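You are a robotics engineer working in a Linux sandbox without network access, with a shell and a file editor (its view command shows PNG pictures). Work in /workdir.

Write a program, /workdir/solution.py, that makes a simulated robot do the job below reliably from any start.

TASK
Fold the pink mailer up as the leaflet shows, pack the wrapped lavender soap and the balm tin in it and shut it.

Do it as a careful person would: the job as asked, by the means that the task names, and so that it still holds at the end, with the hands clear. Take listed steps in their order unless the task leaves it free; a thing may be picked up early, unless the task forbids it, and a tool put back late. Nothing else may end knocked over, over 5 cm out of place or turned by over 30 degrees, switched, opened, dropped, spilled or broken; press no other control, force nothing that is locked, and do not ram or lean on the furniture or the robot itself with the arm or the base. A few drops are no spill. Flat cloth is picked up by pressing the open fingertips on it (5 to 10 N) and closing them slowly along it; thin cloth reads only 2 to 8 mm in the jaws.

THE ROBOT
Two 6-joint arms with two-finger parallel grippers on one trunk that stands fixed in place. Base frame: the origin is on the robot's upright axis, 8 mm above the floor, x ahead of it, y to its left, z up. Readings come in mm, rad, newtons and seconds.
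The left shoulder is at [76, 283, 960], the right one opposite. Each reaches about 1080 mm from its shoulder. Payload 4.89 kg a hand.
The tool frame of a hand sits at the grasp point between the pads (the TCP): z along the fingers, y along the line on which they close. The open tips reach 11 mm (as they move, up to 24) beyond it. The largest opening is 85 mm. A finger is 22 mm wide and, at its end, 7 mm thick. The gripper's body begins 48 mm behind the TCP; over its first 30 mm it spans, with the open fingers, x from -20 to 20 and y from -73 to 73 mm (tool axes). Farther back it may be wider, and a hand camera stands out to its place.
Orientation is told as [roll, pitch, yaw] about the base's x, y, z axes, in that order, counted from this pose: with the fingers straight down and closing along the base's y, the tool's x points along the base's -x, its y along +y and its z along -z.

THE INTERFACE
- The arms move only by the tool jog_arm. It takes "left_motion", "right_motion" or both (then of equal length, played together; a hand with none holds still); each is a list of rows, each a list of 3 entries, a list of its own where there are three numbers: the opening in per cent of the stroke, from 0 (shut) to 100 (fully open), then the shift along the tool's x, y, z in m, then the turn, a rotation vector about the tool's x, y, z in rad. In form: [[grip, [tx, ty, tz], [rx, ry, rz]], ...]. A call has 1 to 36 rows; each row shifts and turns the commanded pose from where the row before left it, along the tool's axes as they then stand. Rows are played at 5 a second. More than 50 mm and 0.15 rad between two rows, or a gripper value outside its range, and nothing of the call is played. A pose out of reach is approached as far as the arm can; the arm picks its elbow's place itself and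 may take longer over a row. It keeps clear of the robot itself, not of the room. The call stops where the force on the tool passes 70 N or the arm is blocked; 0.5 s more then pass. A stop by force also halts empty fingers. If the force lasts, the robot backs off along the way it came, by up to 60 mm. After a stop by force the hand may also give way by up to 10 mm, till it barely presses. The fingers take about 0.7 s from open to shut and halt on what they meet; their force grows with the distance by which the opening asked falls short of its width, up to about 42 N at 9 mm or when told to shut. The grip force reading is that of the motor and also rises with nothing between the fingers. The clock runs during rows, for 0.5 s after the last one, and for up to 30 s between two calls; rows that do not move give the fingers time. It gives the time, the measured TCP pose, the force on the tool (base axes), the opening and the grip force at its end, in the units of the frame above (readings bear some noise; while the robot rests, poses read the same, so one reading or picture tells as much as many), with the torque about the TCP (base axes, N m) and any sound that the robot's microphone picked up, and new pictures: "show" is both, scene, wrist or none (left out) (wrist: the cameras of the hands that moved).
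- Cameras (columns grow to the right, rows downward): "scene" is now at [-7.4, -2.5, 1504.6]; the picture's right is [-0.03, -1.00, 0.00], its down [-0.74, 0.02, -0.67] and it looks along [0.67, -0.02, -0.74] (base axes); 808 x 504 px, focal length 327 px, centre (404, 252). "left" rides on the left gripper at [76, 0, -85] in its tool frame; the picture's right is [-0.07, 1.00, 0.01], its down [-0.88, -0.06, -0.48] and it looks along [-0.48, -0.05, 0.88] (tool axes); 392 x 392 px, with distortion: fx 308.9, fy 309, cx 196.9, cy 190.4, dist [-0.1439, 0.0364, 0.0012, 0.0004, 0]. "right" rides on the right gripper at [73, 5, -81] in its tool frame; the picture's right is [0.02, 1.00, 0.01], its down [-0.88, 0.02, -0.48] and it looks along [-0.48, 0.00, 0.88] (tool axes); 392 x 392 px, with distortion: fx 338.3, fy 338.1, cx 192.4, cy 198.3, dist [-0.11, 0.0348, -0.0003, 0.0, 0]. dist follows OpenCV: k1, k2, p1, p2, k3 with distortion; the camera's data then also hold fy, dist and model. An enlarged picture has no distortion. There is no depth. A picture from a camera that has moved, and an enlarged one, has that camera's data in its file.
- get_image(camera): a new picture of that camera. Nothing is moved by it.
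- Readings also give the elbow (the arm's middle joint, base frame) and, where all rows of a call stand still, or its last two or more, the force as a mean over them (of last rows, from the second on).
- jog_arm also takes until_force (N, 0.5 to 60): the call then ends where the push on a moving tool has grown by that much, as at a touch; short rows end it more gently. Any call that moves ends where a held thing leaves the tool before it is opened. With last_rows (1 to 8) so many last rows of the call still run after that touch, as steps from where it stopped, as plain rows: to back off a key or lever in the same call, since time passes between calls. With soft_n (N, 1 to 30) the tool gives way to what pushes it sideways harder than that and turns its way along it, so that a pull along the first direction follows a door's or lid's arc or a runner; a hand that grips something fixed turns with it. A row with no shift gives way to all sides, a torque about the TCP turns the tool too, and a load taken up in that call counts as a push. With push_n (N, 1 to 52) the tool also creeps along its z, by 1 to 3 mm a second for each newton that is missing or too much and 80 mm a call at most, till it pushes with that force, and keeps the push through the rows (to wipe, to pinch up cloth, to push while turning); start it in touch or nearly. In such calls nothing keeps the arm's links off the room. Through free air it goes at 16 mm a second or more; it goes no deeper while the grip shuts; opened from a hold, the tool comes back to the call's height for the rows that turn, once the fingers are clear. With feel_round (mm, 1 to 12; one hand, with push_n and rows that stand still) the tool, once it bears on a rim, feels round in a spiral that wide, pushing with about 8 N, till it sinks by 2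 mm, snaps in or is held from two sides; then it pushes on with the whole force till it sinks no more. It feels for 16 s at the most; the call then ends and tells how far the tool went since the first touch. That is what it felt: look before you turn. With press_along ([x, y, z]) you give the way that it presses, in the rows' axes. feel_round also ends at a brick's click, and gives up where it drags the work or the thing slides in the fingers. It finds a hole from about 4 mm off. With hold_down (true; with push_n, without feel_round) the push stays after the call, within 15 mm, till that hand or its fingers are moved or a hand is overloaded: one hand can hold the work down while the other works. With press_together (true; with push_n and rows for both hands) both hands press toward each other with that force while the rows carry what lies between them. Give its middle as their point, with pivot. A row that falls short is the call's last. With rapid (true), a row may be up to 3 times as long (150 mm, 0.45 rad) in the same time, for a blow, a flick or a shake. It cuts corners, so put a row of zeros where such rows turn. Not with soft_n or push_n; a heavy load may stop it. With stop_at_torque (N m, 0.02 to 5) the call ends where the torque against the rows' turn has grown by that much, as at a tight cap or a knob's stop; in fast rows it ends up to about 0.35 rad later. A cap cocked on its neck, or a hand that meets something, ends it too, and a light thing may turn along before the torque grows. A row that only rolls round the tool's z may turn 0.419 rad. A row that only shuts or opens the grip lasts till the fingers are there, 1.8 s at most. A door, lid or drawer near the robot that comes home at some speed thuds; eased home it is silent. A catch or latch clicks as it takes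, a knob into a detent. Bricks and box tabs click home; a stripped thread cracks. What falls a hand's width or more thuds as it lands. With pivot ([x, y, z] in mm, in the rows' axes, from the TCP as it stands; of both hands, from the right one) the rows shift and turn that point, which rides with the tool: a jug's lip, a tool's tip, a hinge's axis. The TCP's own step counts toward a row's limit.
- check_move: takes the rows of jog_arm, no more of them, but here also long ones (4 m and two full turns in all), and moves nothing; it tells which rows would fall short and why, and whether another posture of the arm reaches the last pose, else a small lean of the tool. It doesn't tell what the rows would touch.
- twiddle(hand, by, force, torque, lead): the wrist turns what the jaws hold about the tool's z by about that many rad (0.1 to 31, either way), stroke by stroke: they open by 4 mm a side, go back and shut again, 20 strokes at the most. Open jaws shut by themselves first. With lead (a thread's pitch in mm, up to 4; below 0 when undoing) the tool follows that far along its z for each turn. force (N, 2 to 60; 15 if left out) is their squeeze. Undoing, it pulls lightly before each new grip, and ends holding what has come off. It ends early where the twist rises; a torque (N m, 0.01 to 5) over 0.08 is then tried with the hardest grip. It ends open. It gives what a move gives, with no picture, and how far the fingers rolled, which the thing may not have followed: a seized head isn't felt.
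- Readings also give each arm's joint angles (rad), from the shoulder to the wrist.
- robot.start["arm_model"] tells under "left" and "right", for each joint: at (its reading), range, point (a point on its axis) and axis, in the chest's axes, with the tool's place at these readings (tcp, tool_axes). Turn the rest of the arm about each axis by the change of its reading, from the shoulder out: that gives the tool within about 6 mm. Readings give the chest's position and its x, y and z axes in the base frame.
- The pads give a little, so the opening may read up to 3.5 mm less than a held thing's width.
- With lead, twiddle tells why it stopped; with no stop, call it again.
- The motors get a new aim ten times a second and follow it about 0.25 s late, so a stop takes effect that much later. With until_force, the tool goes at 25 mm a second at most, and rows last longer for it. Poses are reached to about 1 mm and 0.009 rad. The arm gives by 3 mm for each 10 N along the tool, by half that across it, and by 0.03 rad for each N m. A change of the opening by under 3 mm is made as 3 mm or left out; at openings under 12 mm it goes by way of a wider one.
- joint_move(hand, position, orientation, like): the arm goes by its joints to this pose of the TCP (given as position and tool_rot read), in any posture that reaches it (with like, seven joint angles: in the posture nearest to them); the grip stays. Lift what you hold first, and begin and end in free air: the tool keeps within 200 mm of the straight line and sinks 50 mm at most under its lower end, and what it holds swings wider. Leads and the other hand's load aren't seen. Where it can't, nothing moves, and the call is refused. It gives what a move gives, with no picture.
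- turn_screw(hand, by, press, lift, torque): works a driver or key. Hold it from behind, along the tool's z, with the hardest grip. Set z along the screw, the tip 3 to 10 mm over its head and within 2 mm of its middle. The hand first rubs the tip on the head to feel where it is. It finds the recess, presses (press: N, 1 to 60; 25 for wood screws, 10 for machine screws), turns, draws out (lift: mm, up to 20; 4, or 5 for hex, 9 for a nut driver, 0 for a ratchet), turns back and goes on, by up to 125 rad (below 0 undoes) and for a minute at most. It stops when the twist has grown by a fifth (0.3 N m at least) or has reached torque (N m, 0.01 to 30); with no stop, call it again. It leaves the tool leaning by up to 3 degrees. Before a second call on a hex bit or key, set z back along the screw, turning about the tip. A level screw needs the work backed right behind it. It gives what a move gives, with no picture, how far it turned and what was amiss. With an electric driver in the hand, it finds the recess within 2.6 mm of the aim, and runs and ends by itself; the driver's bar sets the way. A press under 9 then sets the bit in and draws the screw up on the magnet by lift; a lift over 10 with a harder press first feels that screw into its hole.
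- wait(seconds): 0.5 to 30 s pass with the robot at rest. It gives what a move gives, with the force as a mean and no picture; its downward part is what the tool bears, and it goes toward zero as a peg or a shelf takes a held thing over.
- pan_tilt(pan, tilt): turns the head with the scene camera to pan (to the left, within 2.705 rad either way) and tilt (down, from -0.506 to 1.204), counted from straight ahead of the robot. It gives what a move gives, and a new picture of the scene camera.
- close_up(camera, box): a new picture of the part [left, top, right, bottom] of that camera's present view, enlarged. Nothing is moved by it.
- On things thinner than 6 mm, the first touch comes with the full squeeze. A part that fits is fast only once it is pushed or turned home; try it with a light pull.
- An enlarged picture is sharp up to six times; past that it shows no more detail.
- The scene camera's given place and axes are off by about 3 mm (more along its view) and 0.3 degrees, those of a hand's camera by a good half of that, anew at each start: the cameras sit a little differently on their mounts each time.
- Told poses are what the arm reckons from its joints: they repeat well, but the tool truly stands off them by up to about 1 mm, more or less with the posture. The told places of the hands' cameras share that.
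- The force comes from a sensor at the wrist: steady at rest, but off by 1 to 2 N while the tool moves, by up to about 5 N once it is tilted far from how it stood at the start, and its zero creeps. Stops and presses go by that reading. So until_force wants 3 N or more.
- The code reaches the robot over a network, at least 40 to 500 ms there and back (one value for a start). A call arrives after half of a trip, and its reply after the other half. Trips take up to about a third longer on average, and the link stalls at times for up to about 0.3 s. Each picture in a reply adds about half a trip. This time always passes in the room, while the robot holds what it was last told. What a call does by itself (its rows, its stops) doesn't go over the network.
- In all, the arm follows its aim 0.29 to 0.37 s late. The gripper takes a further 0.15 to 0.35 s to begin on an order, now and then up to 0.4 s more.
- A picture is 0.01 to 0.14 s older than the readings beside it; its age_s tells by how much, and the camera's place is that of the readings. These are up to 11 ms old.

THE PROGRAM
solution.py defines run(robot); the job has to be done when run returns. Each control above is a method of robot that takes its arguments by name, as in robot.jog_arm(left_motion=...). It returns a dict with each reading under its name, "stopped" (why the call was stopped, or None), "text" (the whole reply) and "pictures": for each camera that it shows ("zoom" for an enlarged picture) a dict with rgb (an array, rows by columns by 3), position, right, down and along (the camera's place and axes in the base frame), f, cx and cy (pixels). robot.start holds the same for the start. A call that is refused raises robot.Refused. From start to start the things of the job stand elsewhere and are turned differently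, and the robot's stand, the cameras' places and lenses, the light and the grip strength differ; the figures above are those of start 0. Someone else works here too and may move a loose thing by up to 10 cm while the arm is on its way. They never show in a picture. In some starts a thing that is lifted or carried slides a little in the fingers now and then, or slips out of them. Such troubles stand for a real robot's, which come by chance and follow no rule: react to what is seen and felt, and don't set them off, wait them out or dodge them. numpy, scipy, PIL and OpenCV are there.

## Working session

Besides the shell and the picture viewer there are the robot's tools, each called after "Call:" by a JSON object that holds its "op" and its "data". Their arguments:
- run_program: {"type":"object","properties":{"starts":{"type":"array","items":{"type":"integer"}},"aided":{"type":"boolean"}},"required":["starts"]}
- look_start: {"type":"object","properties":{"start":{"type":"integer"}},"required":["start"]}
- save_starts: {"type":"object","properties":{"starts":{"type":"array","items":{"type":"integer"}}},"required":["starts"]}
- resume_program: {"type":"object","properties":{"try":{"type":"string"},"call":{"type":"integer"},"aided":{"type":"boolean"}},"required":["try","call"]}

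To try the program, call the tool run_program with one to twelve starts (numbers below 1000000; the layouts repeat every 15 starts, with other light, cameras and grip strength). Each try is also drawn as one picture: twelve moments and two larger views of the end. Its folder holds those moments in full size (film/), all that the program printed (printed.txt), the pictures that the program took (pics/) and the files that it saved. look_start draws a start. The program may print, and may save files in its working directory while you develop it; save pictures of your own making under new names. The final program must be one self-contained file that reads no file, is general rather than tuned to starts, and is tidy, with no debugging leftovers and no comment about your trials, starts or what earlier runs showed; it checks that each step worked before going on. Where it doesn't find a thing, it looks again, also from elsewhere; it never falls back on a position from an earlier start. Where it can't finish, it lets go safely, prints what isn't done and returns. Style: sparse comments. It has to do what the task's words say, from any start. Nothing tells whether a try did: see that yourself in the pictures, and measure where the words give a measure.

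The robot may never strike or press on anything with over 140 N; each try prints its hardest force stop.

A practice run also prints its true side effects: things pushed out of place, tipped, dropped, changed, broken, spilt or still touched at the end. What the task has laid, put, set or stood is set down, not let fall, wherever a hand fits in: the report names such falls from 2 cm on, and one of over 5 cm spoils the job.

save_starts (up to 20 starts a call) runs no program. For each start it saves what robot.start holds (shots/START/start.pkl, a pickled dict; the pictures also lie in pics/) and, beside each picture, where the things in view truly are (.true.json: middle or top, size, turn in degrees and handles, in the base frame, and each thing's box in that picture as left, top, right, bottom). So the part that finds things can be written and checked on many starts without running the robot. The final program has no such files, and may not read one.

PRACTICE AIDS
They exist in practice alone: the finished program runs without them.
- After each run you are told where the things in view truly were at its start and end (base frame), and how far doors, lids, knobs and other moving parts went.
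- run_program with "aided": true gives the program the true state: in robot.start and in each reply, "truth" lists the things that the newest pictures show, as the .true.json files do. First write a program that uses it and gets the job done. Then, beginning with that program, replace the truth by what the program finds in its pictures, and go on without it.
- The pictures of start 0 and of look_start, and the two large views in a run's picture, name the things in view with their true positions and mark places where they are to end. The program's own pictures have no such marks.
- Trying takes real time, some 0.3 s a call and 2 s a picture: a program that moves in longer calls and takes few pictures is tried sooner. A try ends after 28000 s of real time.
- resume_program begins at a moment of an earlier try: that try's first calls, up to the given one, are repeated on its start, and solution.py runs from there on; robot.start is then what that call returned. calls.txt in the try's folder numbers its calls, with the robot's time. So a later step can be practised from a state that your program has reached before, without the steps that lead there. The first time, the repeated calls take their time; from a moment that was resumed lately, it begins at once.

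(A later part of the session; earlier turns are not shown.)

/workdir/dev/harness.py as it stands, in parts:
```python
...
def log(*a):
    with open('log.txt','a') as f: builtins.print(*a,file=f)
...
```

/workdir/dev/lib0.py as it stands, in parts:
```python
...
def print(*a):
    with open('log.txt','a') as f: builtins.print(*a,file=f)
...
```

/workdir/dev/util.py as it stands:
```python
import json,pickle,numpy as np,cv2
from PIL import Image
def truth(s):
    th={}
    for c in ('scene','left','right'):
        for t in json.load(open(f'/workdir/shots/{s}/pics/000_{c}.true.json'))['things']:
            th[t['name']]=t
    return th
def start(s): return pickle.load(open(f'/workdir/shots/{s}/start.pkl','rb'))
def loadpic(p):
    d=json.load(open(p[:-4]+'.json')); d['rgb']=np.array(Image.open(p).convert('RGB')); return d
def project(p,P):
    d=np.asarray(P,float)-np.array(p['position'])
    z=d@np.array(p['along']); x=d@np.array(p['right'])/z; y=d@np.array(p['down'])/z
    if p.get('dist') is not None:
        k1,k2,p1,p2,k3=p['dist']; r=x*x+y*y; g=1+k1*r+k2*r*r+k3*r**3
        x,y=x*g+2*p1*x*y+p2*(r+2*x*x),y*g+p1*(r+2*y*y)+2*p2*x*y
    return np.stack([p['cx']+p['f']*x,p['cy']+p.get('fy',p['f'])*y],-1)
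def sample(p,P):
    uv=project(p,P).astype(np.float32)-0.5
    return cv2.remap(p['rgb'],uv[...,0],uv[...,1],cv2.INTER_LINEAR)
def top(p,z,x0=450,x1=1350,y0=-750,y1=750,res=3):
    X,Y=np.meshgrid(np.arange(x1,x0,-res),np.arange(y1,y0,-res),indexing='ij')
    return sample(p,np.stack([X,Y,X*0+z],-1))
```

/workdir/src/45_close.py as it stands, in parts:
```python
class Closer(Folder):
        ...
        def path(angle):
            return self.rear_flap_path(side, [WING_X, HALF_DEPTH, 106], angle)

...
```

Call:
{"op": "run_program", "data": {"starts": [16,31,46,61,76,91,106,121], "aided": true}}

```text
start 16: the program ran to its end; ended at 14 s after 7 calls; force stops 0; side effects: none; picture: runs/032_start16/film.png
truly, at the start (base frame, mm): pink mailer middle [761.0, 19.0, 732.0], turned -135.0 degrees; wrapped lavender soap middle [875.0, 333.0, 740.0], turned -176.0 degrees; pink mailer inside top [764.0, 16.0, 734.0], turned -135.0 degrees; balm tin middle [941.0, -371.0, 740.0], turned -143.0 degrees; pink mailer right lid wing middle [810.0, -179.0, 732.0], turned to 0.0 degrees (shut 90.0, open 0.0); pink mailer right back ear middle [741.0, -123.0, 732.0], turned to 0.0 degrees (shut 90.0, open 0.0); pink mailer right inner wall middle [624.0, -118.0, 732.0], turned to 0.0 degrees (shut 90.0, open 0.0); pink mailer right wall top middle [648.0, -94.0, 732.0], turned to 0.0 degrees (shut 90.0, open 0.0); pink mailer right outer wall middle [673.0, -69.0, 732.0], turned to -0.0 degrees (shut 90.0, open 0.0); pink mailer lid middle [884.0, -105.0, 732.0], turned to -0.0 degrees (shut 90.0, open 0.0); pink mailer back wall middle [823.0, -43.0, 732.0], turned to -0.0 degrees (shut 90.0, open 0.0); pink mailer right front ear middle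 [619.0, -1.0, 732.0], turned to -0.0 degrees (shut 90.0, open 0.0); pink mailer tuck flap middle [943.0, -163.0, 732.0], turned to -0.0 degrees (shut 90.0, open 0.0); pink mailer front wall middle [699.0, 81.0, 732.0], turned to 0.0 degrees (shut 90.0, open 0.0)
truly, at the end (base frame, mm): pink mailer middle [762.0, -38.0, 732.0], turned -134.0 degrees; wrapped lavender soap middle [875.0, 333.0, 740.0], turned -176.0 degrees; pink mailer inside top [765.0, -41.0, 734.0], turned -134.0 degrees; balm tin middle [941.0, -371.0, 740.0], turned -143.0 degrees; pink mailer right inner wall middle [628.0, -179.0, 732.0], turned to -0.0 degrees (shut 90.0, open 0.0); pink mailer right wall top middle [652.0, -154.0, 732.0], turned to -0.0 degrees (shut 90.0, open 0.0); pink mailer right outer wall middle [676.0, -129.0, 732.0], turned to 0.0 degrees (shut 90.0, open 0.0); pink mailer right back ear middle [746.0, -181.0, 732.0], turned to 0.1 degrees (shut 90.0, open 0.0); pink mailer right front ear middle [620.0, -62.0, 732.0], turned to 0.0 degrees (shut 90.0, open 0.0); pink mailer right lid wing middle [816.0, -235.0, 732.0], turned to 0.0 degrees (shut 90.0, open 0.0); pink mailer back wall middle [826.0, -99.0, 732.0], turned to 0.0 degrees (shut 90.0, open 0.0); pink mailer front wall middle [698.0, 22.0, 732.0], turned to 0.0 degrees (shut 90.0, open 0.0); pink mailer lid middle [889.0, -158.0, 732.0], turned to -0.0 degrees (shut 90.0, open 0.0); pink mailer tuck flap middle [948.0, -215.0, 732.0], turned to 0.0 degrees (shut 90.0, open 0.0)
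truly, parts that move: pink mailer right lid wing turns from 90 (shut) to 0 (open) degrees: 0 at the start, 0 to 0 on the way, 0 at the end; pink mailer right back ear turns from 90 (shut) to 0 (open) degrees: 0 at the start, 0 to 0.1 on the way, 0.1 at the end; pink mailer right inner wall turns from 90 (shut) to 0 (open) degrees: 0 at the start, 0 to 0 on the way, -0 at the end; pink mailer right wall top turns from 90 (shut) to 0 (open) degrees: 0 at the start, 0 to 0 on the way, -0 at the end; pink mailer right outer wall turns from 90 (shut) to 0 (open) degrees: -0 at the start, -0 to -0 on the way, 0 at the end; pink mailer lid turns from 90 (shut) to 0 (open) degrees: -0 at the start, -0 to -0 on the way, -0 at the end; pink mailer back wall turns from 90 (shut) to 0 (open) degrees: -0 at the start, -0 to -0 on the way, 0 at the end; pink mailer right front ear turns from 90 (shut) to 0 (open) degrees: -0 at the start, -0 to -0 on the way, 0 at the end

start 31: the program ran to its end; ended at 14 s after 7 calls; force stops 0; side effects: none; picture: runs/032_start31/film.png
truly, at the start (base frame, mm): pink mailer middle [761.0, 19.0, 732.0], turned -135.0 degrees; wrapped lavender soap middle [875.0, 333.0, 740.0], turned -176.0 degrees; pink mailer inside top [764.0, 16.0, 734.0], turned -135.0 degrees; balm tin middle [941.0, -371.0, 740.0], turned -143.0 degrees; pink mailer left front ear middle [781.0, 162.0, 732.0], turned to -0.0 degrees (shut 90.0, open 0.0); pink mailer front wall middle [699.0, 81.0, 732.0], turned to 0.0 degrees (shut 90.0, open 0.0); pink mailer right inner wall middle [624.0, -118.0, 732.0], turned to 0.0 degrees (shut 90.0, open 0.0); pink mailer left outer wall middle [850.0, 107.0, 732.0], turned to -0.0 degrees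 (shut 90.0, open 0.0); pink mailer left wall top middle [874.0, 132.0, 732.0], turned to 0.0 degrees (shut 90.0, open 0.0); pink mailer right lid wing middle [810.0, -179.0, 732.0], turned to 0.0 degrees (shut 90.0, open 0.0); pink mailer right back ear middle [741.0, -123.0, 732.0], turned to 0.0 degrees (shut 90.0, open 0.0); pink mailer left inner wall middle [899.0, 156.0, 732.0], turned to 0.0 degrees (shut 90.0, open 0.0); pink mailer right wall top middle [648.0, -94.0, 732.0], turned to 0.0 degrees (shut 90.0, open 0.0); pink mailer right outer wall middle [673.0, -69.0, 732.0], turned to -0.0 degrees (shut 90.0, open 0.0); pink mailer right front ear middle [619.0, -1.0, 732.0], turned to -0.0 degrees (shut 90.0, open 0.0); pink mailer left back ear middle [904.0, 39.0, 732.0], turned to 0.0 degrees (shut 90.0, open 0.0)
truly, at the end (base frame, mm): pink mailer middle [762.0, -49.0, 732.0], turned -133.0 degrees; wrapped lavender soap middle [875.0, 333.0, 740.0], turned -176.0 degrees; pink mailer inside top [765.0, -52.0, 734.0], turned -133.0 degrees; balm tin middle [941.0, -371.0, 740.0], turned -143.0 degrees; pink mailer right inner wall middle [628.0, -190.0, 732.0], turned to -0.0 degrees (shut 90.0, open 0.0); pink mailer right wall top middle [652.0, -165.0, 732.0], turned to 0.0 degrees (shut 90.0, open 0.0); pink mailer right outer wall middle [676.0, -140.0, 732.0], turned to 0.0 degrees (shut 90.0, open 0.0); pink mailer right back ear middle [746.0, -192.0, 732.0], turned to 0.0 degrees (shut 90.0, open 0.0); pink mailer right front ear middle [620.0, -73.0, 732.0], turned to 0.0 degrees (shut 90.0, open 0.0); pink mailer right lid wing middle [817.0, -246.0, 732.0], turned to 0.0 degrees (shut 90.0, open 0.0); pink mailer left front ear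 middle [778.0, 94.0, 732.0], turned to 0.0 degrees (shut 90.0, open 0.0); pink mailer back wall middle [826.0, -110.0, 732.0], turned to -0.0 degrees (shut 90.0, open 0.0); pink mailer front wall middle [698.0, 11.0, 732.0], turned to 0.0 degrees (shut 90.0, open 0.0); pink mailer lid middle [889.0, -169.0, 732.0], turned to -0.0 degrees (shut 90.0, open 0.0); pink mailer left inner wall middle [895.0, 92.0, 732.0], turned to 0.0 degrees (shut 90.0, open 0.0); pink mailer left wall top middle [871.0, 67.0, 732.0], turned to -0.0 degrees (shut 90.0, open 0.0)
truly, parts that move: pink mailer left front ear turns from 90 (shut) to 0 (open) degrees: -0 at the start, -0 to -0 on the way, 0 at the end; pink mailer front wall turns from 90 (shut) to 0 (open) degrees: 0 at the start, 0 to 0 on the way, 0 at the end; pink mailer right inner wall turns from 90 (shut) to 0 (open) degrees: 0 at the start, 0 to 0 on the way, -0 at the end; pink mailer left outer wall turns from 90 (shut) to 0 (open) degrees: -0 at the start, -0 to -0 on the way, 0 at the end; pink mailer left wall top turns from 90 (shut) to 0 (open) degrees: 0 at the start, 0 to 0 on the way, -0 at the end; pink mailer right lid wing turns from 90 (shut) to 0 (open) degrees: 0 at the start, 0 to 0 on the way, 0 at the end; pink mailer right back ear turns from 90 (shut) to 0 (open) degrees: 0 at the start, 0 to 0 on the way, 0 at the end; pink mailer left inner wall turns from 90 (shut) to 0 (open) degrees: 0 at the start, 0 to 0 on the way, 0 at the end

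start 46: the program ran to its end; ended at 14 s after 7 calls; force stops 0; side effects: none; picture: runs/032_start46/film.png
truly, at the start (base frame, mm): pink mailer middle [761.0, 19.0, 732.0], turned -135.0 degrees; wrapped lavender soap middle [875.0, 333.0, 740.0], turned -176.0 degrees; pink mailer inside top [764.0, 16.0, 734.0], turned -135.0 degrees; balm tin middle [941.0, -371.0, 740.0], turned -143.0 degrees
truly, at the end (base frame, mm): pink mailer middle [762.0, -50.0, 732.0], turned -134.0 degrees; wrapped lavender soap middle [875.0, 333.0, 740.0], turned -176.0 degrees; pink mailer inside top [765.0, -53.0, 734.0], turned -134.0 degrees; balm tin middle [941.0, -371.0, 740.0], turned -143.0 degrees; pink mailer right inner wall middle [628.0, -190.0, 732.0], turned to -0.0 degrees (shut 90.0, open 0.0); pink mailer right wall top middle [652.0, -166.0, 732.0], turned to -0.0 degrees (shut 90.0, open 0.0); pink mailer right outer wall middle [676.0, -140.0, 732.0], turned to 0.0 degrees (shut 90.0, open 0.0); pink mailer right back ear middle [746.0, -193.0, 732.0], turned to 0.0 degrees (shut 90.0, open 0.0); pink mailer right front ear middle [620.0, -73.0, 732.0], turned to 0.0 degrees (shut 90.0, open 0.0); pink mailer right lid wing middle [816.0, -247.0, 732.0], turned to 0.0 degrees (shut 90.0, open 0.0); pink mailer back wall middle [826.0, -111.0, 732.0], turned to -0.0 degrees (shut 90.0, open 0.0); pink mailer front wall middle [699.0, 11.0, 732.0], turned to 0.0 degrees (shut 90.0, open 0.0); pink mailer lid middle [888.0, -170.0, 732.0], turned to -0.0 degrees (shut 90.0, open 0.0); pink mailer tuck flap middle [948.0, -227.0, 732.0], turned to 0.0 degrees (shut 90.0, open 0.0)
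truly, parts that move: pink mailer back wall turns from 90 (shut) to 0 (open) degrees: 0 at the start, 0 to 0 on the way, -0 at the end; pink mailer front wall turns from 90 (shut) to 0 (open) degrees: -0 at the start, -0 to -0 on the way, 0 at the end; pink mailer left outer wall turns from 90 (shut) to 0 (open) degrees: 0 at the start, 0 to 0 on the way, 0 at the end; pink mailer left back ear turns from 90 (shut) to 0 (open) degrees: 0 at the start, 0 to 0 on the way, 0 at the end; pink mailer right outer wall turns from 90 (shut) to 0 (open) degrees: 0 at the start, 0 to 0 on the way, 0 at the end; pink mailer right back ear turns from 90 (shut) to 0 (open) degrees: 0 at the start, 0 to 0 on the way, 0 at the end; pink mailer lid turns from 90 (shut) to 0 (open) degrees: 0 at the start, 0 to 0 on the way, -0 at the end; pink mailer left wall top turns from 90 (shut) to 0 (open) degrees: -0 at the start, -0 to -0 on the way, -0 at the end

start 61: the program ran to its end; ended at 15 s after 7 calls; force stops 0; side effects: none; picture: runs/032_start61/film.png
truly, at the start (base frame, mm): pink mailer middle [761.0, 19.0, 732.0], turned -135.0 degrees; wrapped lavender soap middle [875.0, 333.0, 740.0], turned -176.0 degrees; pink mailer inside top [764.0, 16.0, 734.0], turned -135.0 degrees; balm tin middle [941.0, -371.0, 740.0], turned -143.0 degrees; pink mailer left front ear middle [781.0, 162.0, 732.0], turned to -0.0 degrees (shut 90.0, open 0.0); pink mailer front wall middle [699.0, 81.0, 732.0], turned to 0.0 degrees (shut 90.0, open 0.0); pink mailer right front ear middle [619.0, -1.0, 732.0], turned to -0.0 degrees (shut 90.0, open 0.0); pink mailer left outer wall middle [850.0, 107.0, 732.0], turned to -0.0 degrees (shut 90.0, open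 0.0); pink mailer left wall top middle [874.0, 132.0, 732.0], turned to 0.0 degrees (shut 90.0, open 0.0); pink mailer left inner wall middle [899.0, 156.0, 732.0], turned to 0.0 degrees (shut 90.0, open 0.0); pink mailer right outer wall middle [673.0, -69.0, 732.0], turned to -0.0 degrees (shut 90.0, open 0.0); pink mailer left back ear middle [904.0, 39.0, 732.0], turned to 0.0 degrees (shut 90.0, open 0.0)
truly, at the end (base frame, mm): pink mailer middle [762.0, -58.0, 732.0], turned -134.0 degrees; wrapped lavender soap middle [875.0, 333.0, 740.0], turned -176.0 degrees; pink mailer inside top [765.0, -60.0, 734.0], turned -134.0 degrees; balm tin middle [941.0, -371.0, 740.0], turned -143.0 degrees; pink mailer right inner wall middle [627.0, -197.0, 732.0], turned to -0.0 degrees (shut 90.0, open 0.0); pink mailer right wall top middle [651.0, -173.0, 732.0], turned to -0.0 degrees (shut 90.0, open 0.0); pink mailer right outer wall middle [675.0, -148.0, 732.0], turned to 0.0 degrees (shut 90.0, open 0.0); pink mailer right back ear middle [744.0, -201.0, 732.0], turned to 0.0 degrees (shut 90.0, open 0.0); pink mailer right front ear middle [620.0, -80.0, 732.0], turned to 0.0 degrees (shut 90.0, open 0.0); pink mailer right lid wing middle [815.0, -255.0, 732.0], turned to 0.0 degrees (shut 90.0, open 0.0); pink mailer left front ear middle [779.0, 85.0, 732.0], turned to 0.0 degrees (shut 90.0, open 0.0); pink mailer back wall middle [825.0, -119.0, 732.0], turned to -0.0 degrees (shut 90.0, open 0.0); pink mailer front wall middle [699.0, 3.0, 732.0], turned to 0.0 degrees (shut 90.0, open 0.0); pink mailer lid middle [887.0, -179.0, 732.0], turned to 0.0 degrees (shut 90.0, open 0.0); pink mailer left wall top middle [873.0, 57.0, 732.0], turned to 0.0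 degrees (shut 90.0, open 0.0); pink mailer left outer wall middle [848.0, 32.0, 732.0], turned to 0.0 degrees (shut 90.0, open 0.0)
truly, parts that move: pink mailer left front ear turns from 90 (shut) to 0 (open) degrees: -0 at the start, -0 to -0 on the way, 0 at the end; pink mailer front wall turns from 90 (shut) to 0 (open) degrees: 0 at the start, 0 to 0 on the way, 0 at the end; pink mailer right front ear turns from 90 (shut) to 0 (open) degrees: -0 at the start, -0 to -0 on the way, 0 at the end; pink mailer left outer wall turns from 90 (shut) to 0 (open) degrees: -0 at the start, -0 to -0 on the way, 0 at the end; pink mailer left wall top turns from 90 (shut) to 0 (open) degrees: 0 at the start, 0 to 0 on the way, 0 at the end; pink mailer left inner wall turns from 90 (shut) to 0 (open) degrees: 0 at the start, 0 to 0 on the way, 0 at the end; pink mailer right outer wall turns from 90 (shut) to 0 (open) degrees: -0 at the start, -0 to -0 on the way, 0 at the end; pink mailer left back ear turns from 90 (shut) to 0 (open) degrees: 0 at the start, 0 to 0 on the way, 0 at the end

start 76: the program ran to its end; ended at 13 s after 7 calls; force stops 0; side effects: none; picture: runs/032_start76/film.png
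truly, at the start (base frame, mm): pink mailer middle [761.0, 19.0, 732.0], turned -135.0 degrees; wrapped lavender soap middle [875.0, 333.0, 740.0], turned -176.0 degrees; pink mailer inside top [764.0, 16.0, 734.0], turned -135.0 degrees; balm tin middle [941.0, -371.0, 740.0], turned -143.0 degrees; pink mailer front wall middle [699.0, 81.0, 732.0], turned to 0.0 degrees (shut 90.0, open 0.0); pink mailer left front ear middle [781.0, 162.0, 732.0], turned to -0.0 degrees (shut 90.0, open 0.0); pink mailer right front ear middle [619.0, -1.0, 732.0], turned to -0.0 degrees (shut 90.0, open 0.0); pink mailer right inner wall middle [624.0, -118.0, 732.0], turned to 0.0 degrees (shut 90.0, open 0.0); pink mailer right wall top middle [648.0, -94.0, 732.0], turned to 0.0 degrees (shut 90.0, open 0.0); pink mailer left outer wall middle [850.0, 107.0, 732.0], turned to -0.0 degrees (shut 90.0, open 0.0); pink mailer right back ear middle [741.0, -123.0, 732.0], turned to 0.0 degrees (shut 90.0, open 0.0); pink mailer left wall top middle [874.0, 132.0, 732.0], turned to 0.0 degrees (shut 90.0, open 0.0); pink mailer right outer wall middle [673.0, -69.0, 732.0], turned to -0.0 degrees (shut 90.0, open 0.0); pink mailer right lid wing middle [810.0, -179.0, 732.0], turned to 0.0 degrees (shut 90.0, open 0.0); pink mailer left inner wall middle [899.0, 156.0, 732.0], turned to 0.0 degrees (shut 90.0, open 0.0); pink mailer back wall middle [823.0, -43.0, 732.0], turned to -0.0 degrees (shut 90.0, open 0.0)
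truly, at the end (base frame, mm): pink mailer middle [762.0, -55.0, 732.0], turned -134.0 degrees; wrapped lavender soap middle [875.0, 333.0, 740.0], turned -176.0 degrees; pink mailer inside top [765.0, -58.0, 734.0], turned -134.0 degrees; balm tin middle [941.0, -371.0, 740.0], turned -143.0 degrees; pink mailer right inner wall middle [628.0, -196.0, 732.0], turned to 0.0 degrees (shut 90.0, open 0.0); pink mailer right wall top middle [652.0, -171.0, 732.0], turned to 0.0 degrees (shut 90.0, open 0.0); pink mailer right outer wall middle [676.0, -146.0, 732.0], turned to 0.0 degrees (shut 90.0, open 0.0); pink mailer right back ear middle [746.0, -198.0, 732.0], turned to 0.0 degrees (shut 90.0, open 0.0); pink mailer right front ear middle [620.0, -79.0, 732.0], turned to 0.0 degrees (shut 90.0, open 0.0); pink mailer right lid wing middle [816.0, -252.0, 732.0], turned to 0.0 degrees (shut 90.0, open 0.0); pink mailer left front ear middle [778.0, 88.0, 732.0], turned to 0.0 degrees (shut 90.0, open 0.0); pink mailer front wall middle [698.0, 5.0, 732.0], turned to 0.0 degrees (shut 90.0, open 0.0); pink mailer back wall middle [826.0, -116.0, 732.0], turned to -0.0 degrees (shut 90.0, open 0.0); pink mailer lid middle [888.0, -175.0, 732.0], turned to 0.0 degrees (shut 90.0, open 0.0); pink mailer left outer wall middle [848.0, 35.0, 732.0], turned to 0.0 degrees (shut 90.0, open 0.0); pink mailer left wall top middle [872.0, 61.0, 732.0], turned to -0.0 degrees (shut 90.0, open 0.0)
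truly, parts that move: pink mailer front wall turns from 90 (shut) to 0 (open) degrees: 0 at the start, 0 to 0 on the way, 0 at the end; pink mailer left front ear turns from 90 (shut) to 0 (open) degrees: -0 at the start, -0 to -0 on the way, 0 at the end; pink mailer right front ear turns from 90 (shut) to 0 (open) degrees: -0 at the start, -0 to -0 on the way, 0 at the end; pink mailer right inner wall turns from 90 (shut) to 0 (open) degrees: 0 at the start, 0 to 0 on the way, 0 at the end; pink mailer right wall top turns from 90 (shut) to 0 (open) degrees: 0 at the start, 0 to 0 on the way, 0 at the end; pink mailer left outer wall turns from 90 (shut) to 0 (open) degrees: -0 at the start, -0 to -0 on the way, 0 at the end; pink mailer right back ear turns from 90 (shut) to 0 (open) degrees: 0 at the start, 0 to 0 on the way, 0 at the end; pink mailer left wall top turns from 90 (shut) to 0 (open) degrees: 0 at the start, 0 to 0 on the way, -0 at the end

start 91: the program ran to its end; ended at 15 s after 7 calls; force stops 0; side effects: none; picture: runs/032_start91/film.png
truly, at the start (base frame, mm): pink mailer middle [761.0, 19.0, 732.0], turned -135.0 degrees; wrapped lavender soap middle [875.0, 333.0, 740.0], turned -176.0 degrees; pink mailer inside top [764.0, 16.0, 734.0], turned -135.0 degrees; balm tin middle [941.0, -371.0, 740.0], turned -143.0 degrees
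truly, at the end (base frame, mm): pink mailer middle [762.0, -47.0, 732.0], turned -134.0 degrees; wrapped lavender soap middle [875.0, 333.0, 740.0], turned -176.0 degrees; pink mailer inside top [765.0, -50.0, 734.0], turned -134.0 degrees; balm tin middle [941.0, -371.0, 740.0], turned -143.0 degrees; pink mailer right inner wall middle [627.0, -187.0, 732.0], turned to -0.0 degrees (shut 90.0, open 0.0); pink mailer right wall top middle [651.0, -162.0, 732.0], turned to -0.0 degrees (shut 90.0, open 0.0); pink mailer right outer wall middle [675.0, -137.0, 732.0], turned to 0.0 degrees (shut 90.0, open 0.0); pink mailer right back ear middle [745.0, -190.0, 732.0], turned to 0.0 degrees (shut 90.0, open 0.0); pink mailer right front ear middle [620.0, -70.0, 732.0], turned to 0.0 degrees (shut 90.0, open 0.0); pink mailer right lid wing middle [815.0, -244.0, 732.0], turned to 0.0 degrees (shut 90.0, open 0.0); pink mailer back wall middle [825.0, -108.0, 732.0], turned to -0.0 degrees (shut 90.0, open 0.0); pink mailer front wall middle [699.0, 14.0, 732.0], turned to 0.0 degrees (shut 90.0, open 0.0); pink mailer lid middle [888.0, -168.0, 732.0], turned to 0.0 degrees (shut 90.0, open 0.0); pink mailer tuck flap middle [947.0, -225.0, 732.0], turned to 0.0 degrees (shut 90.0, open 0.0)
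truly, parts that move: pink mailer back wall turns from 90 (shut) to 0 (open) degrees: 0 at the start, 0 to 0 on the way, -0 at the end; pink mailer front wall turns from 90 (shut) to 0 (open) degrees: -0 at the start, -0 to -0 on the way, 0 at the end; pink mailer left outer wall turns from 90 (shut) to 0 (open) degrees: 0 at the start, 0 to 0 on the way, 0 at the end; pink mailer left back ear turns from 90 (shut) to 0 (open) degrees: 0 at the start, 0 to 0 on the way, 0 at the end; pink mailer right back ear turns from 90 (shut) to 0 (open) degrees: 0 at the start, 0 to 0 on the way, 0 at the end; pink mailer right outer wall turns from 90 (shut) to 0 (open) degrees: 0 at the start, 0 to 0 on the way, 0 at the end; pink mailer lid turns from 90 (shut) to 0 (open) degrees: 0 at the start, 0 to 0 on the way, 0 at the end; pink mailer left wall top turns from 90 (shut) to 0 (open) degrees: -0 at the start, -0 to -0 on the way, -0 at the end

start 106: the program ran to its end; ended at 13 s after 7 calls; force stops 0; side effects: none; picture: runs/032_start106/film.png
truly, at the start (base frame, mm): pink mailer middle [761.0, 19.0, 732.0], turned -135.0 degrees; wrapped lavender soap middle [875.0, 333.0, 740.0], turned -176.0 degrees; pink mailer inside top [764.0, 16.0, 734.0], turned -135.0 degrees; balm tin middle [941.0, -371.0, 740.0], turned -143.0 degrees; pink mailer left front ear middle [781.0, 162.0, 732.0], turned to -0.0 degrees (shut 90.0, open 0.0); pink mailer front wall middle [699.0, 81.0, 732.0], turned to 0.0 degrees (shut 90.0, open 0.0); pink mailer left outer wall middle [850.0, 107.0, 732.0], turned to -0.0 degrees (shut 90.0, open 0.0); pink mailer left wall top middle [874.0, 132.0, 732.0], turned to 0.0 degrees (shut 90.0, open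 0.0); pink mailer right inner wall middle [624.0, -118.0, 732.0], turned to 0.0 degrees (shut 90.0, open 0.0); pink mailer left inner wall middle [899.0, 156.0, 732.0], turned to 0.0 degrees (shut 90.0, open 0.0); pink mailer right wall top middle [648.0, -94.0, 732.0], turned to 0.0 degrees (shut 90.0, open 0.0); pink mailer right outer wall middle [673.0, -69.0, 732.0], turned to -0.0 degrees (shut 90.0, open 0.0); pink mailer right back ear middle [741.0, -123.0, 732.0], turned to 0.0 degrees (shut 90.0, open 0.0); pink mailer right front ear middle [619.0, -1.0, 732.0], turned to -0.0 degrees (shut 90.0, open 0.0); pink mailer left back ear middle [904.0, 39.0, 732.0], turned to 0.0 degrees (shut 90.0, open 0.0); pink mailer right lid wing middle [810.0, -179.0, 732.0], turned to 0.0 degrees (shut 90.0, open 0.0)
truly, at the end (base frame, mm): pink mailer middle [763.0, -49.0, 732.0], turned -134.0 degrees; wrapped lavender soap middle [875.0, 333.0, 740.0], turned -176.0 degrees; pink mailer inside top [765.0, -51.0, 734.0], turned -134.0 degrees; balm tin middle [941.0, -371.0, 740.0], turned -143.0 degrees; pink mailer right inner wall middle [628.0, -189.0, 732.0], turned to 0.0 degrees (shut 90.0, open 0.0); pink mailer right wall top middle [652.0, -164.0, 732.0], turned to 0.0 degrees (shut 90.0, open 0.0); pink mailer right outer wall middle [676.0, -139.0, 732.0], turned to 0.0 degrees (shut 90.0, open 0.0); pink mailer right back ear middle [746.0, -191.0, 732.0], turned to 0.0 degrees (shut 90.0, open 0.0); pink mailer right front ear middle [620.0, -71.0, 732.0], turned to 0.0 degrees (shut 90.0, open 0.0); pink mailer left front ear middle [780.0, 94.0, 732.0], turned to 0.0 degrees (shut 90.0, open 0.0); pink mailer right lid wing middle [816.0, -246.0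, 732.0], turned to 0.0 degrees (shut 90.0, open 0.0); pink mailer front wall middle [699.0, 12.0, 732.0], turned to 0.0 degrees (shut 90.0, open 0.0); pink mailer left inner wall middle [897.0, 92.0, 732.0], turned to 0.0 degrees (shut 90.0, open 0.0); pink mailer back wall middle [826.0, -110.0, 732.0], turned to -0.0 degrees (shut 90.0, open 0.0); pink mailer left wall top middle [873.0, 67.0, 732.0], turned to 0.0 degrees (shut 90.0, open 0.0); pink mailer left outer wall middle [849.0, 42.0, 732.0], turned to 0.0 degrees (shut 90.0, open 0.0)
truly, parts that move: pink mailer left front ear turns from 90 (shut) to 0 (open) degrees: -0 at the start, -0 to -0 on the way, 0 at the end; pink mailer front wall turns from 90 (shut) to 0 (open) degrees: 0 at the start, 0 to 0 on the way, 0 at the end; pink mailer left outer wall turns from 90 (shut) to 0 (open) degrees: -0 at the start, -0 to -0 on the way, 0 at the end; pink mailer left wall top turns from 90 (shut) to 0 (open) degrees: 0 at the start, 0 to 0 on the way, 0 at the end; pink mailer right inner wall turns from 90 (shut) to 0 (open) degrees: 0 at the start, 0 to 0 on the way, 0 at the end; pink mailer left inner wall turns from 90 (shut) to 0 (open) degrees: 0 at the start, 0 to 0 on the way, 0 at the end; pink mailer right wall top turns from 90 (shut) to 0 (open) degrees: 0 at the start, 0 to 0 on the way, 0 at the end; pink mailer right outer wall turns from 90 (shut) to 0 (open) degrees: -0 at the start, -0 to -0 on the way, 0 at the end

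start 121: the program ran to its end; ended at 11 s after 7 calls; force stops 0; side effects: none; picture: runs/032_start121/film.png
truly, at the start (base frame, mm): pink mailer middle [761.0, 19.0, 732.0], turned -135.0 degrees; wrapped lavender soap middle [875.0, 333.0, 740.0], turned -176.0 degrees; pink mailer inside top [764.0, 16.0, 734.0], turned -135.0 degrees; balm tin middle [941.0, -371.0, 740.0], turned -143.0 degrees; pink mailer right lid wing middle [810.0, -179.0, 732.0], turned to 0.0 degrees (shut 90.0, open 0.0); pink mailer right back ear middle [741.0, -123.0, 732.0], turned to 0.0 degrees (shut 90.0, open 0.0); pink mailer right inner wall middle [624.0, -118.0, 732.0], turned to 0.0 degrees (shut 90.0, open 0.0); pink mailer right wall top middle [648.0, -94.0, 732.0], turned to 0.0 degrees (shut 90.0, open 0.0); pink mailer right outer wall middle [673.0, -69.0, 732.0], turned to -0.0 degrees (shut 90.0, open 0.0); pink mailer left front ear middle [781.0, 162.0, 732.0], turned to -0.0 degrees (shut 90.0, open 0.0); pink mailer lid middle [884.0, -105.0, 732.0], turned to -0.0 degrees (shut 90.0, open 0.0); pink mailer front wall middle [699.0, 81.0, 732.0], turned to 0.0 degrees (shut 90.0, open 0.0); pink mailer back wall middle [823.0, -43.0, 732.0], turned to -0.0 degrees (shut 90.0, open 0.0); pink mailer tuck flap middle [943.0, -163.0, 732.0], turned to -0.0 degrees (shut 90.0, open 0.0); pink mailer right front ear middle [619.0, -1.0, 732.0], turned to -0.0 degrees (shut 90.0, open 0.0); pink mailer left outer wall middle [850.0, 107.0, 732.0], turned to -0.0 degrees (shut 90.0, open 0.0)
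truly, at the end (base frame, mm): pink mailer middle [762.0, -33.0, 732.0], turned -134.0 degrees; wrapped lavender soap middle [875.0, 333.0, 740.0], turned -176.0 degrees; pink mailer inside top [765.0, -36.0, 734.0], turned -134.0 degrees; balm tin middle [941.0, -371.0, 740.0], turned -143.0 degrees; pink mailer right inner wall middle [628.0, -174.0, 732.0], turned to 0.0 degrees (shut 90.0, open 0.0); pink mailer right wall top middle [652.0, -149.0, 732.0], turned to -0.0 degrees (shut 90.0, open 0.0); pink mailer right outer wall middle [676.0, -124.0, 732.0], turned to 0.0 degrees (shut 90.0, open 0.0); pink mailer right back ear middle [745.0, -176.0, 732.0], turned to 0.0 degrees (shut 90.0, open 0.0); pink mailer right front ear middle [620.0, -57.0, 732.0], turned to 0.0 degrees (shut 90.0, open 0.0); pink mailer right lid wing middle [816.0, -230.0, 732.0], turned to 0.0 degrees (shut 90.0, open 0.0); pink mailer left front ear middle [778.0, 110.0, 732.0], turned to 0.0 degrees (shut 90.0, open 0.0); pink mailer back wall middle [826.0, -94.0, 732.0], turned to 0.0 degrees (shut 90.0, open 0.0); pink mailer front wall middle [698.0, 27.0, 732.0], turned to 0.0 degrees (shut 90.0, open 0.0); pink mailer lid middle [888.0, -153.0, 732.0], turned to -0.0 degrees (shut 90.0, open 0.0); pink mailer left inner wall middle [896.0, 108.0, 732.0], turned to -0.0 degrees (shut 90.0, open 0.0); pink mailer left wall top middle [872.0, 83.0, 732.0], turned to -0.0 degrees (shut 90.0, open 0.0)
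truly, parts that move: pink mailer right lid wing turns from 90 (shut) to 0 (open) degrees: 0 at the start, 0 to 0 on the way, 0 at the end; pink mailer right back ear turns from 90 (shut) to 0 (open) degrees: 0 at the start, 0 to 0 on the way, 0 at the end; pink mailer right inner wall turns from 90 (shut) to 0 (open) degrees: 0 at the start, 0 to 0 on the way, 0 at the end; pink mailer right wall top turns from 90 (shut) to 0 (open) degrees: 0 at the start, 0 to 0 on the way, -0 at the end; pink mailer right outer wall turns from 90 (shut) to 0 (open) degrees: -0 at the start, -0 to -0 on the way, 0 at the end; pink mailer left front ear turns from 90 (shut) to 0 (open) degrees: -0 at the start, -0 to -0 on the way, 0 at the end; pink mailer lid turns from 90 (shut) to 0 (open) degrees: -0 at the start, -0 to -0 on the way, -0 at the end; pink mailer front wall turns from 90 (shut) to 0 (open) degrees: 0 at the start, 0 to 0 on the way, 0 at the end
```

```bash
cd /workdir && for d in $(ls -d runs/*|tail -8); do echo $d $(grep -v '==\|#' $d/log.txt); done
```

```text
runs/032_start106 [ 0.1 4.6 12.1] 0.38 6 look: m(-10,-7,-0) y1 t0
runs/032_start121 [-2.4 4.8 13.9] 0.39 6 look: m(-21,-19,-0) y1 t0
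runs/032_start16 [-1.2 7.1 13.3] 0.54 6 look: m(-17,-16,-0) y1 t0
runs/032_start31 [-0.4 5.2 12.5] 0.42 6 look: m(-9,-8,-0) y2 t0
runs/032_start46 [-1.3 3.8 12.1] 0.33 6 look: m(-8,-7,-0) y1 t0
runs/032_start61 [-0.8 1.8 9.7] 0.2 6 look: m(-3,-1,-0) y1 t0
runs/032_start76 [-0.6 3.9 13. ] 0.3 6 look: m(-5,-4,-0) y1 t0
runs/032_start91 [-0.1 4.1 11.6] 0.35 6 look: m(-11,-9,-0) y1 t0
```

```bash
cd /workdir
python3 - <<'E'
import sys; sys.path.insert(0,'/workdir/dev')
import util,numpy as np,cv2
np.set_printoptions(precision=2,suppress=True,linewidth=170)
for s in range(15):
    st=util.start(s); print(s,*[f"{np.array(st[h+'_position']).astype(int)} {np.array(st[h+'_tool_rot']).round(1)}" for h in('left','right')],round(st['pictures']['scene']['f']))
print(max(np.abs(np.array(util.start(s)['left_position'])-util.start(s%15)['left_position']).max() for s in range(55)))
rows=[]
for s in range(55):
    p=util.start(s)['pictures']['scene']; t=util.truth(s); m=t['pink mailer']; c=np.array(m['centre'])
    g=np.random.default_rng(0).uniform(-1,1,(1,400,3))
    L=lambda P:np.log(np.median(util.sample(p,P)[0],0)+4.)
    ch=lambda v:np.array([v[0]-v[1],v[2]-v[1],v[1]])
    tab=L(np.array([850,c[1],735])+g*[180,550,0])
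    rows.append(np.r_[ch(tab),ch(L(c+g*[60,60,0])-tab)])
rows=np.array(rows); print(rows.min(0),rows.mean(0),rows.max(0),sep='\n')
print({k:(v if k!='rgb' else v.shape) for k,v in st['pictures']['left'].items()})
E
```

```text
0 [ 559  342 1020] [0. 0. 0.] [ 573 -195 1063] [ 0. -0.  0.] 327
1 [ 601  264 1038] [0. 0. 0.] [ 627 -331 1023] [0. 0. 0.] 304
2 [ 589  306 1047] [ 0. -0.  0.] [ 676 -217  986] [0. 0. 0.] 314
3 [ 671  199 1008] [0. 0. 0.] [ 557 -324 1023] [ 0.  0. -0.] 318
4 [ 528  185 1021] [0. 0. 0.] [ 498 -257 1083] [ 0.  0. -0.] 398
5 [397 595 995] [-0.  0.  0.] [ 587 -317 1055] [ 0. -0. -0.] 336
6 [ 626  276 1025] [0. 0. 0.] [ 499 -254 1052] [0. 0. 0.] 369
7 [391 615 972] [0. 0. 0.] [ 580 -197 1053] [0. 0. 0.] 346
8 [ 522  203 1089] [0. 0. 0.] [ 658 -303 1088] [-0.  0.  0.] 371
9 [635 458 987] [ 0.  0. -0.] [ 602 -130 1069] [ 0.  0. -0.] 384
10 [386 621 989] [0. 0. 0.] [ 533 -171 1046] [0. 0. 0.] 301
11 [ 659  237 1001] [0. 0. 0.] [ 647 -343 1047] [ 0. -0.  0.] 321
12 [ 416  574 1092] [ 0. -0.  0.] [ 506 -313 1077] [-0. -0.  0.] 325
13 [ 626  390 1021] [0. 0. 0.] [ 551 -102 1036] [0. 0. 0.] 410
14 [ 641  349 1005] [0. 0. 0.] [ 694 -339  984] [0. 0. 0.] 394
425.9
[-0.12 -0.13  4.71  0.08 -0.01 -0.01]
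[0.02 0.   4.94 0.27 0.03 0.09]
[0.29 0.14 5.2  0.35 0.09 0.3 ]
{'position': array([ 565.9,  345.9, 1088.3]), 'right': array([-0.01,  1.  , -0.03]), 'down': array([0.92, 0.02, 0.4 ]), 'along': array([ 0.4 , -0.02, -0.92]), 'f': 305.4, 'cx': 187.9, 'cy': 199.8, 'fy': 304.8, 'dist': array([-0.08,  0.03, -0.  , -0.  ,  0.  ]), 'model': 'radial', 'age_s': 0.095, 'rgb': (392, 392, 3)}
```

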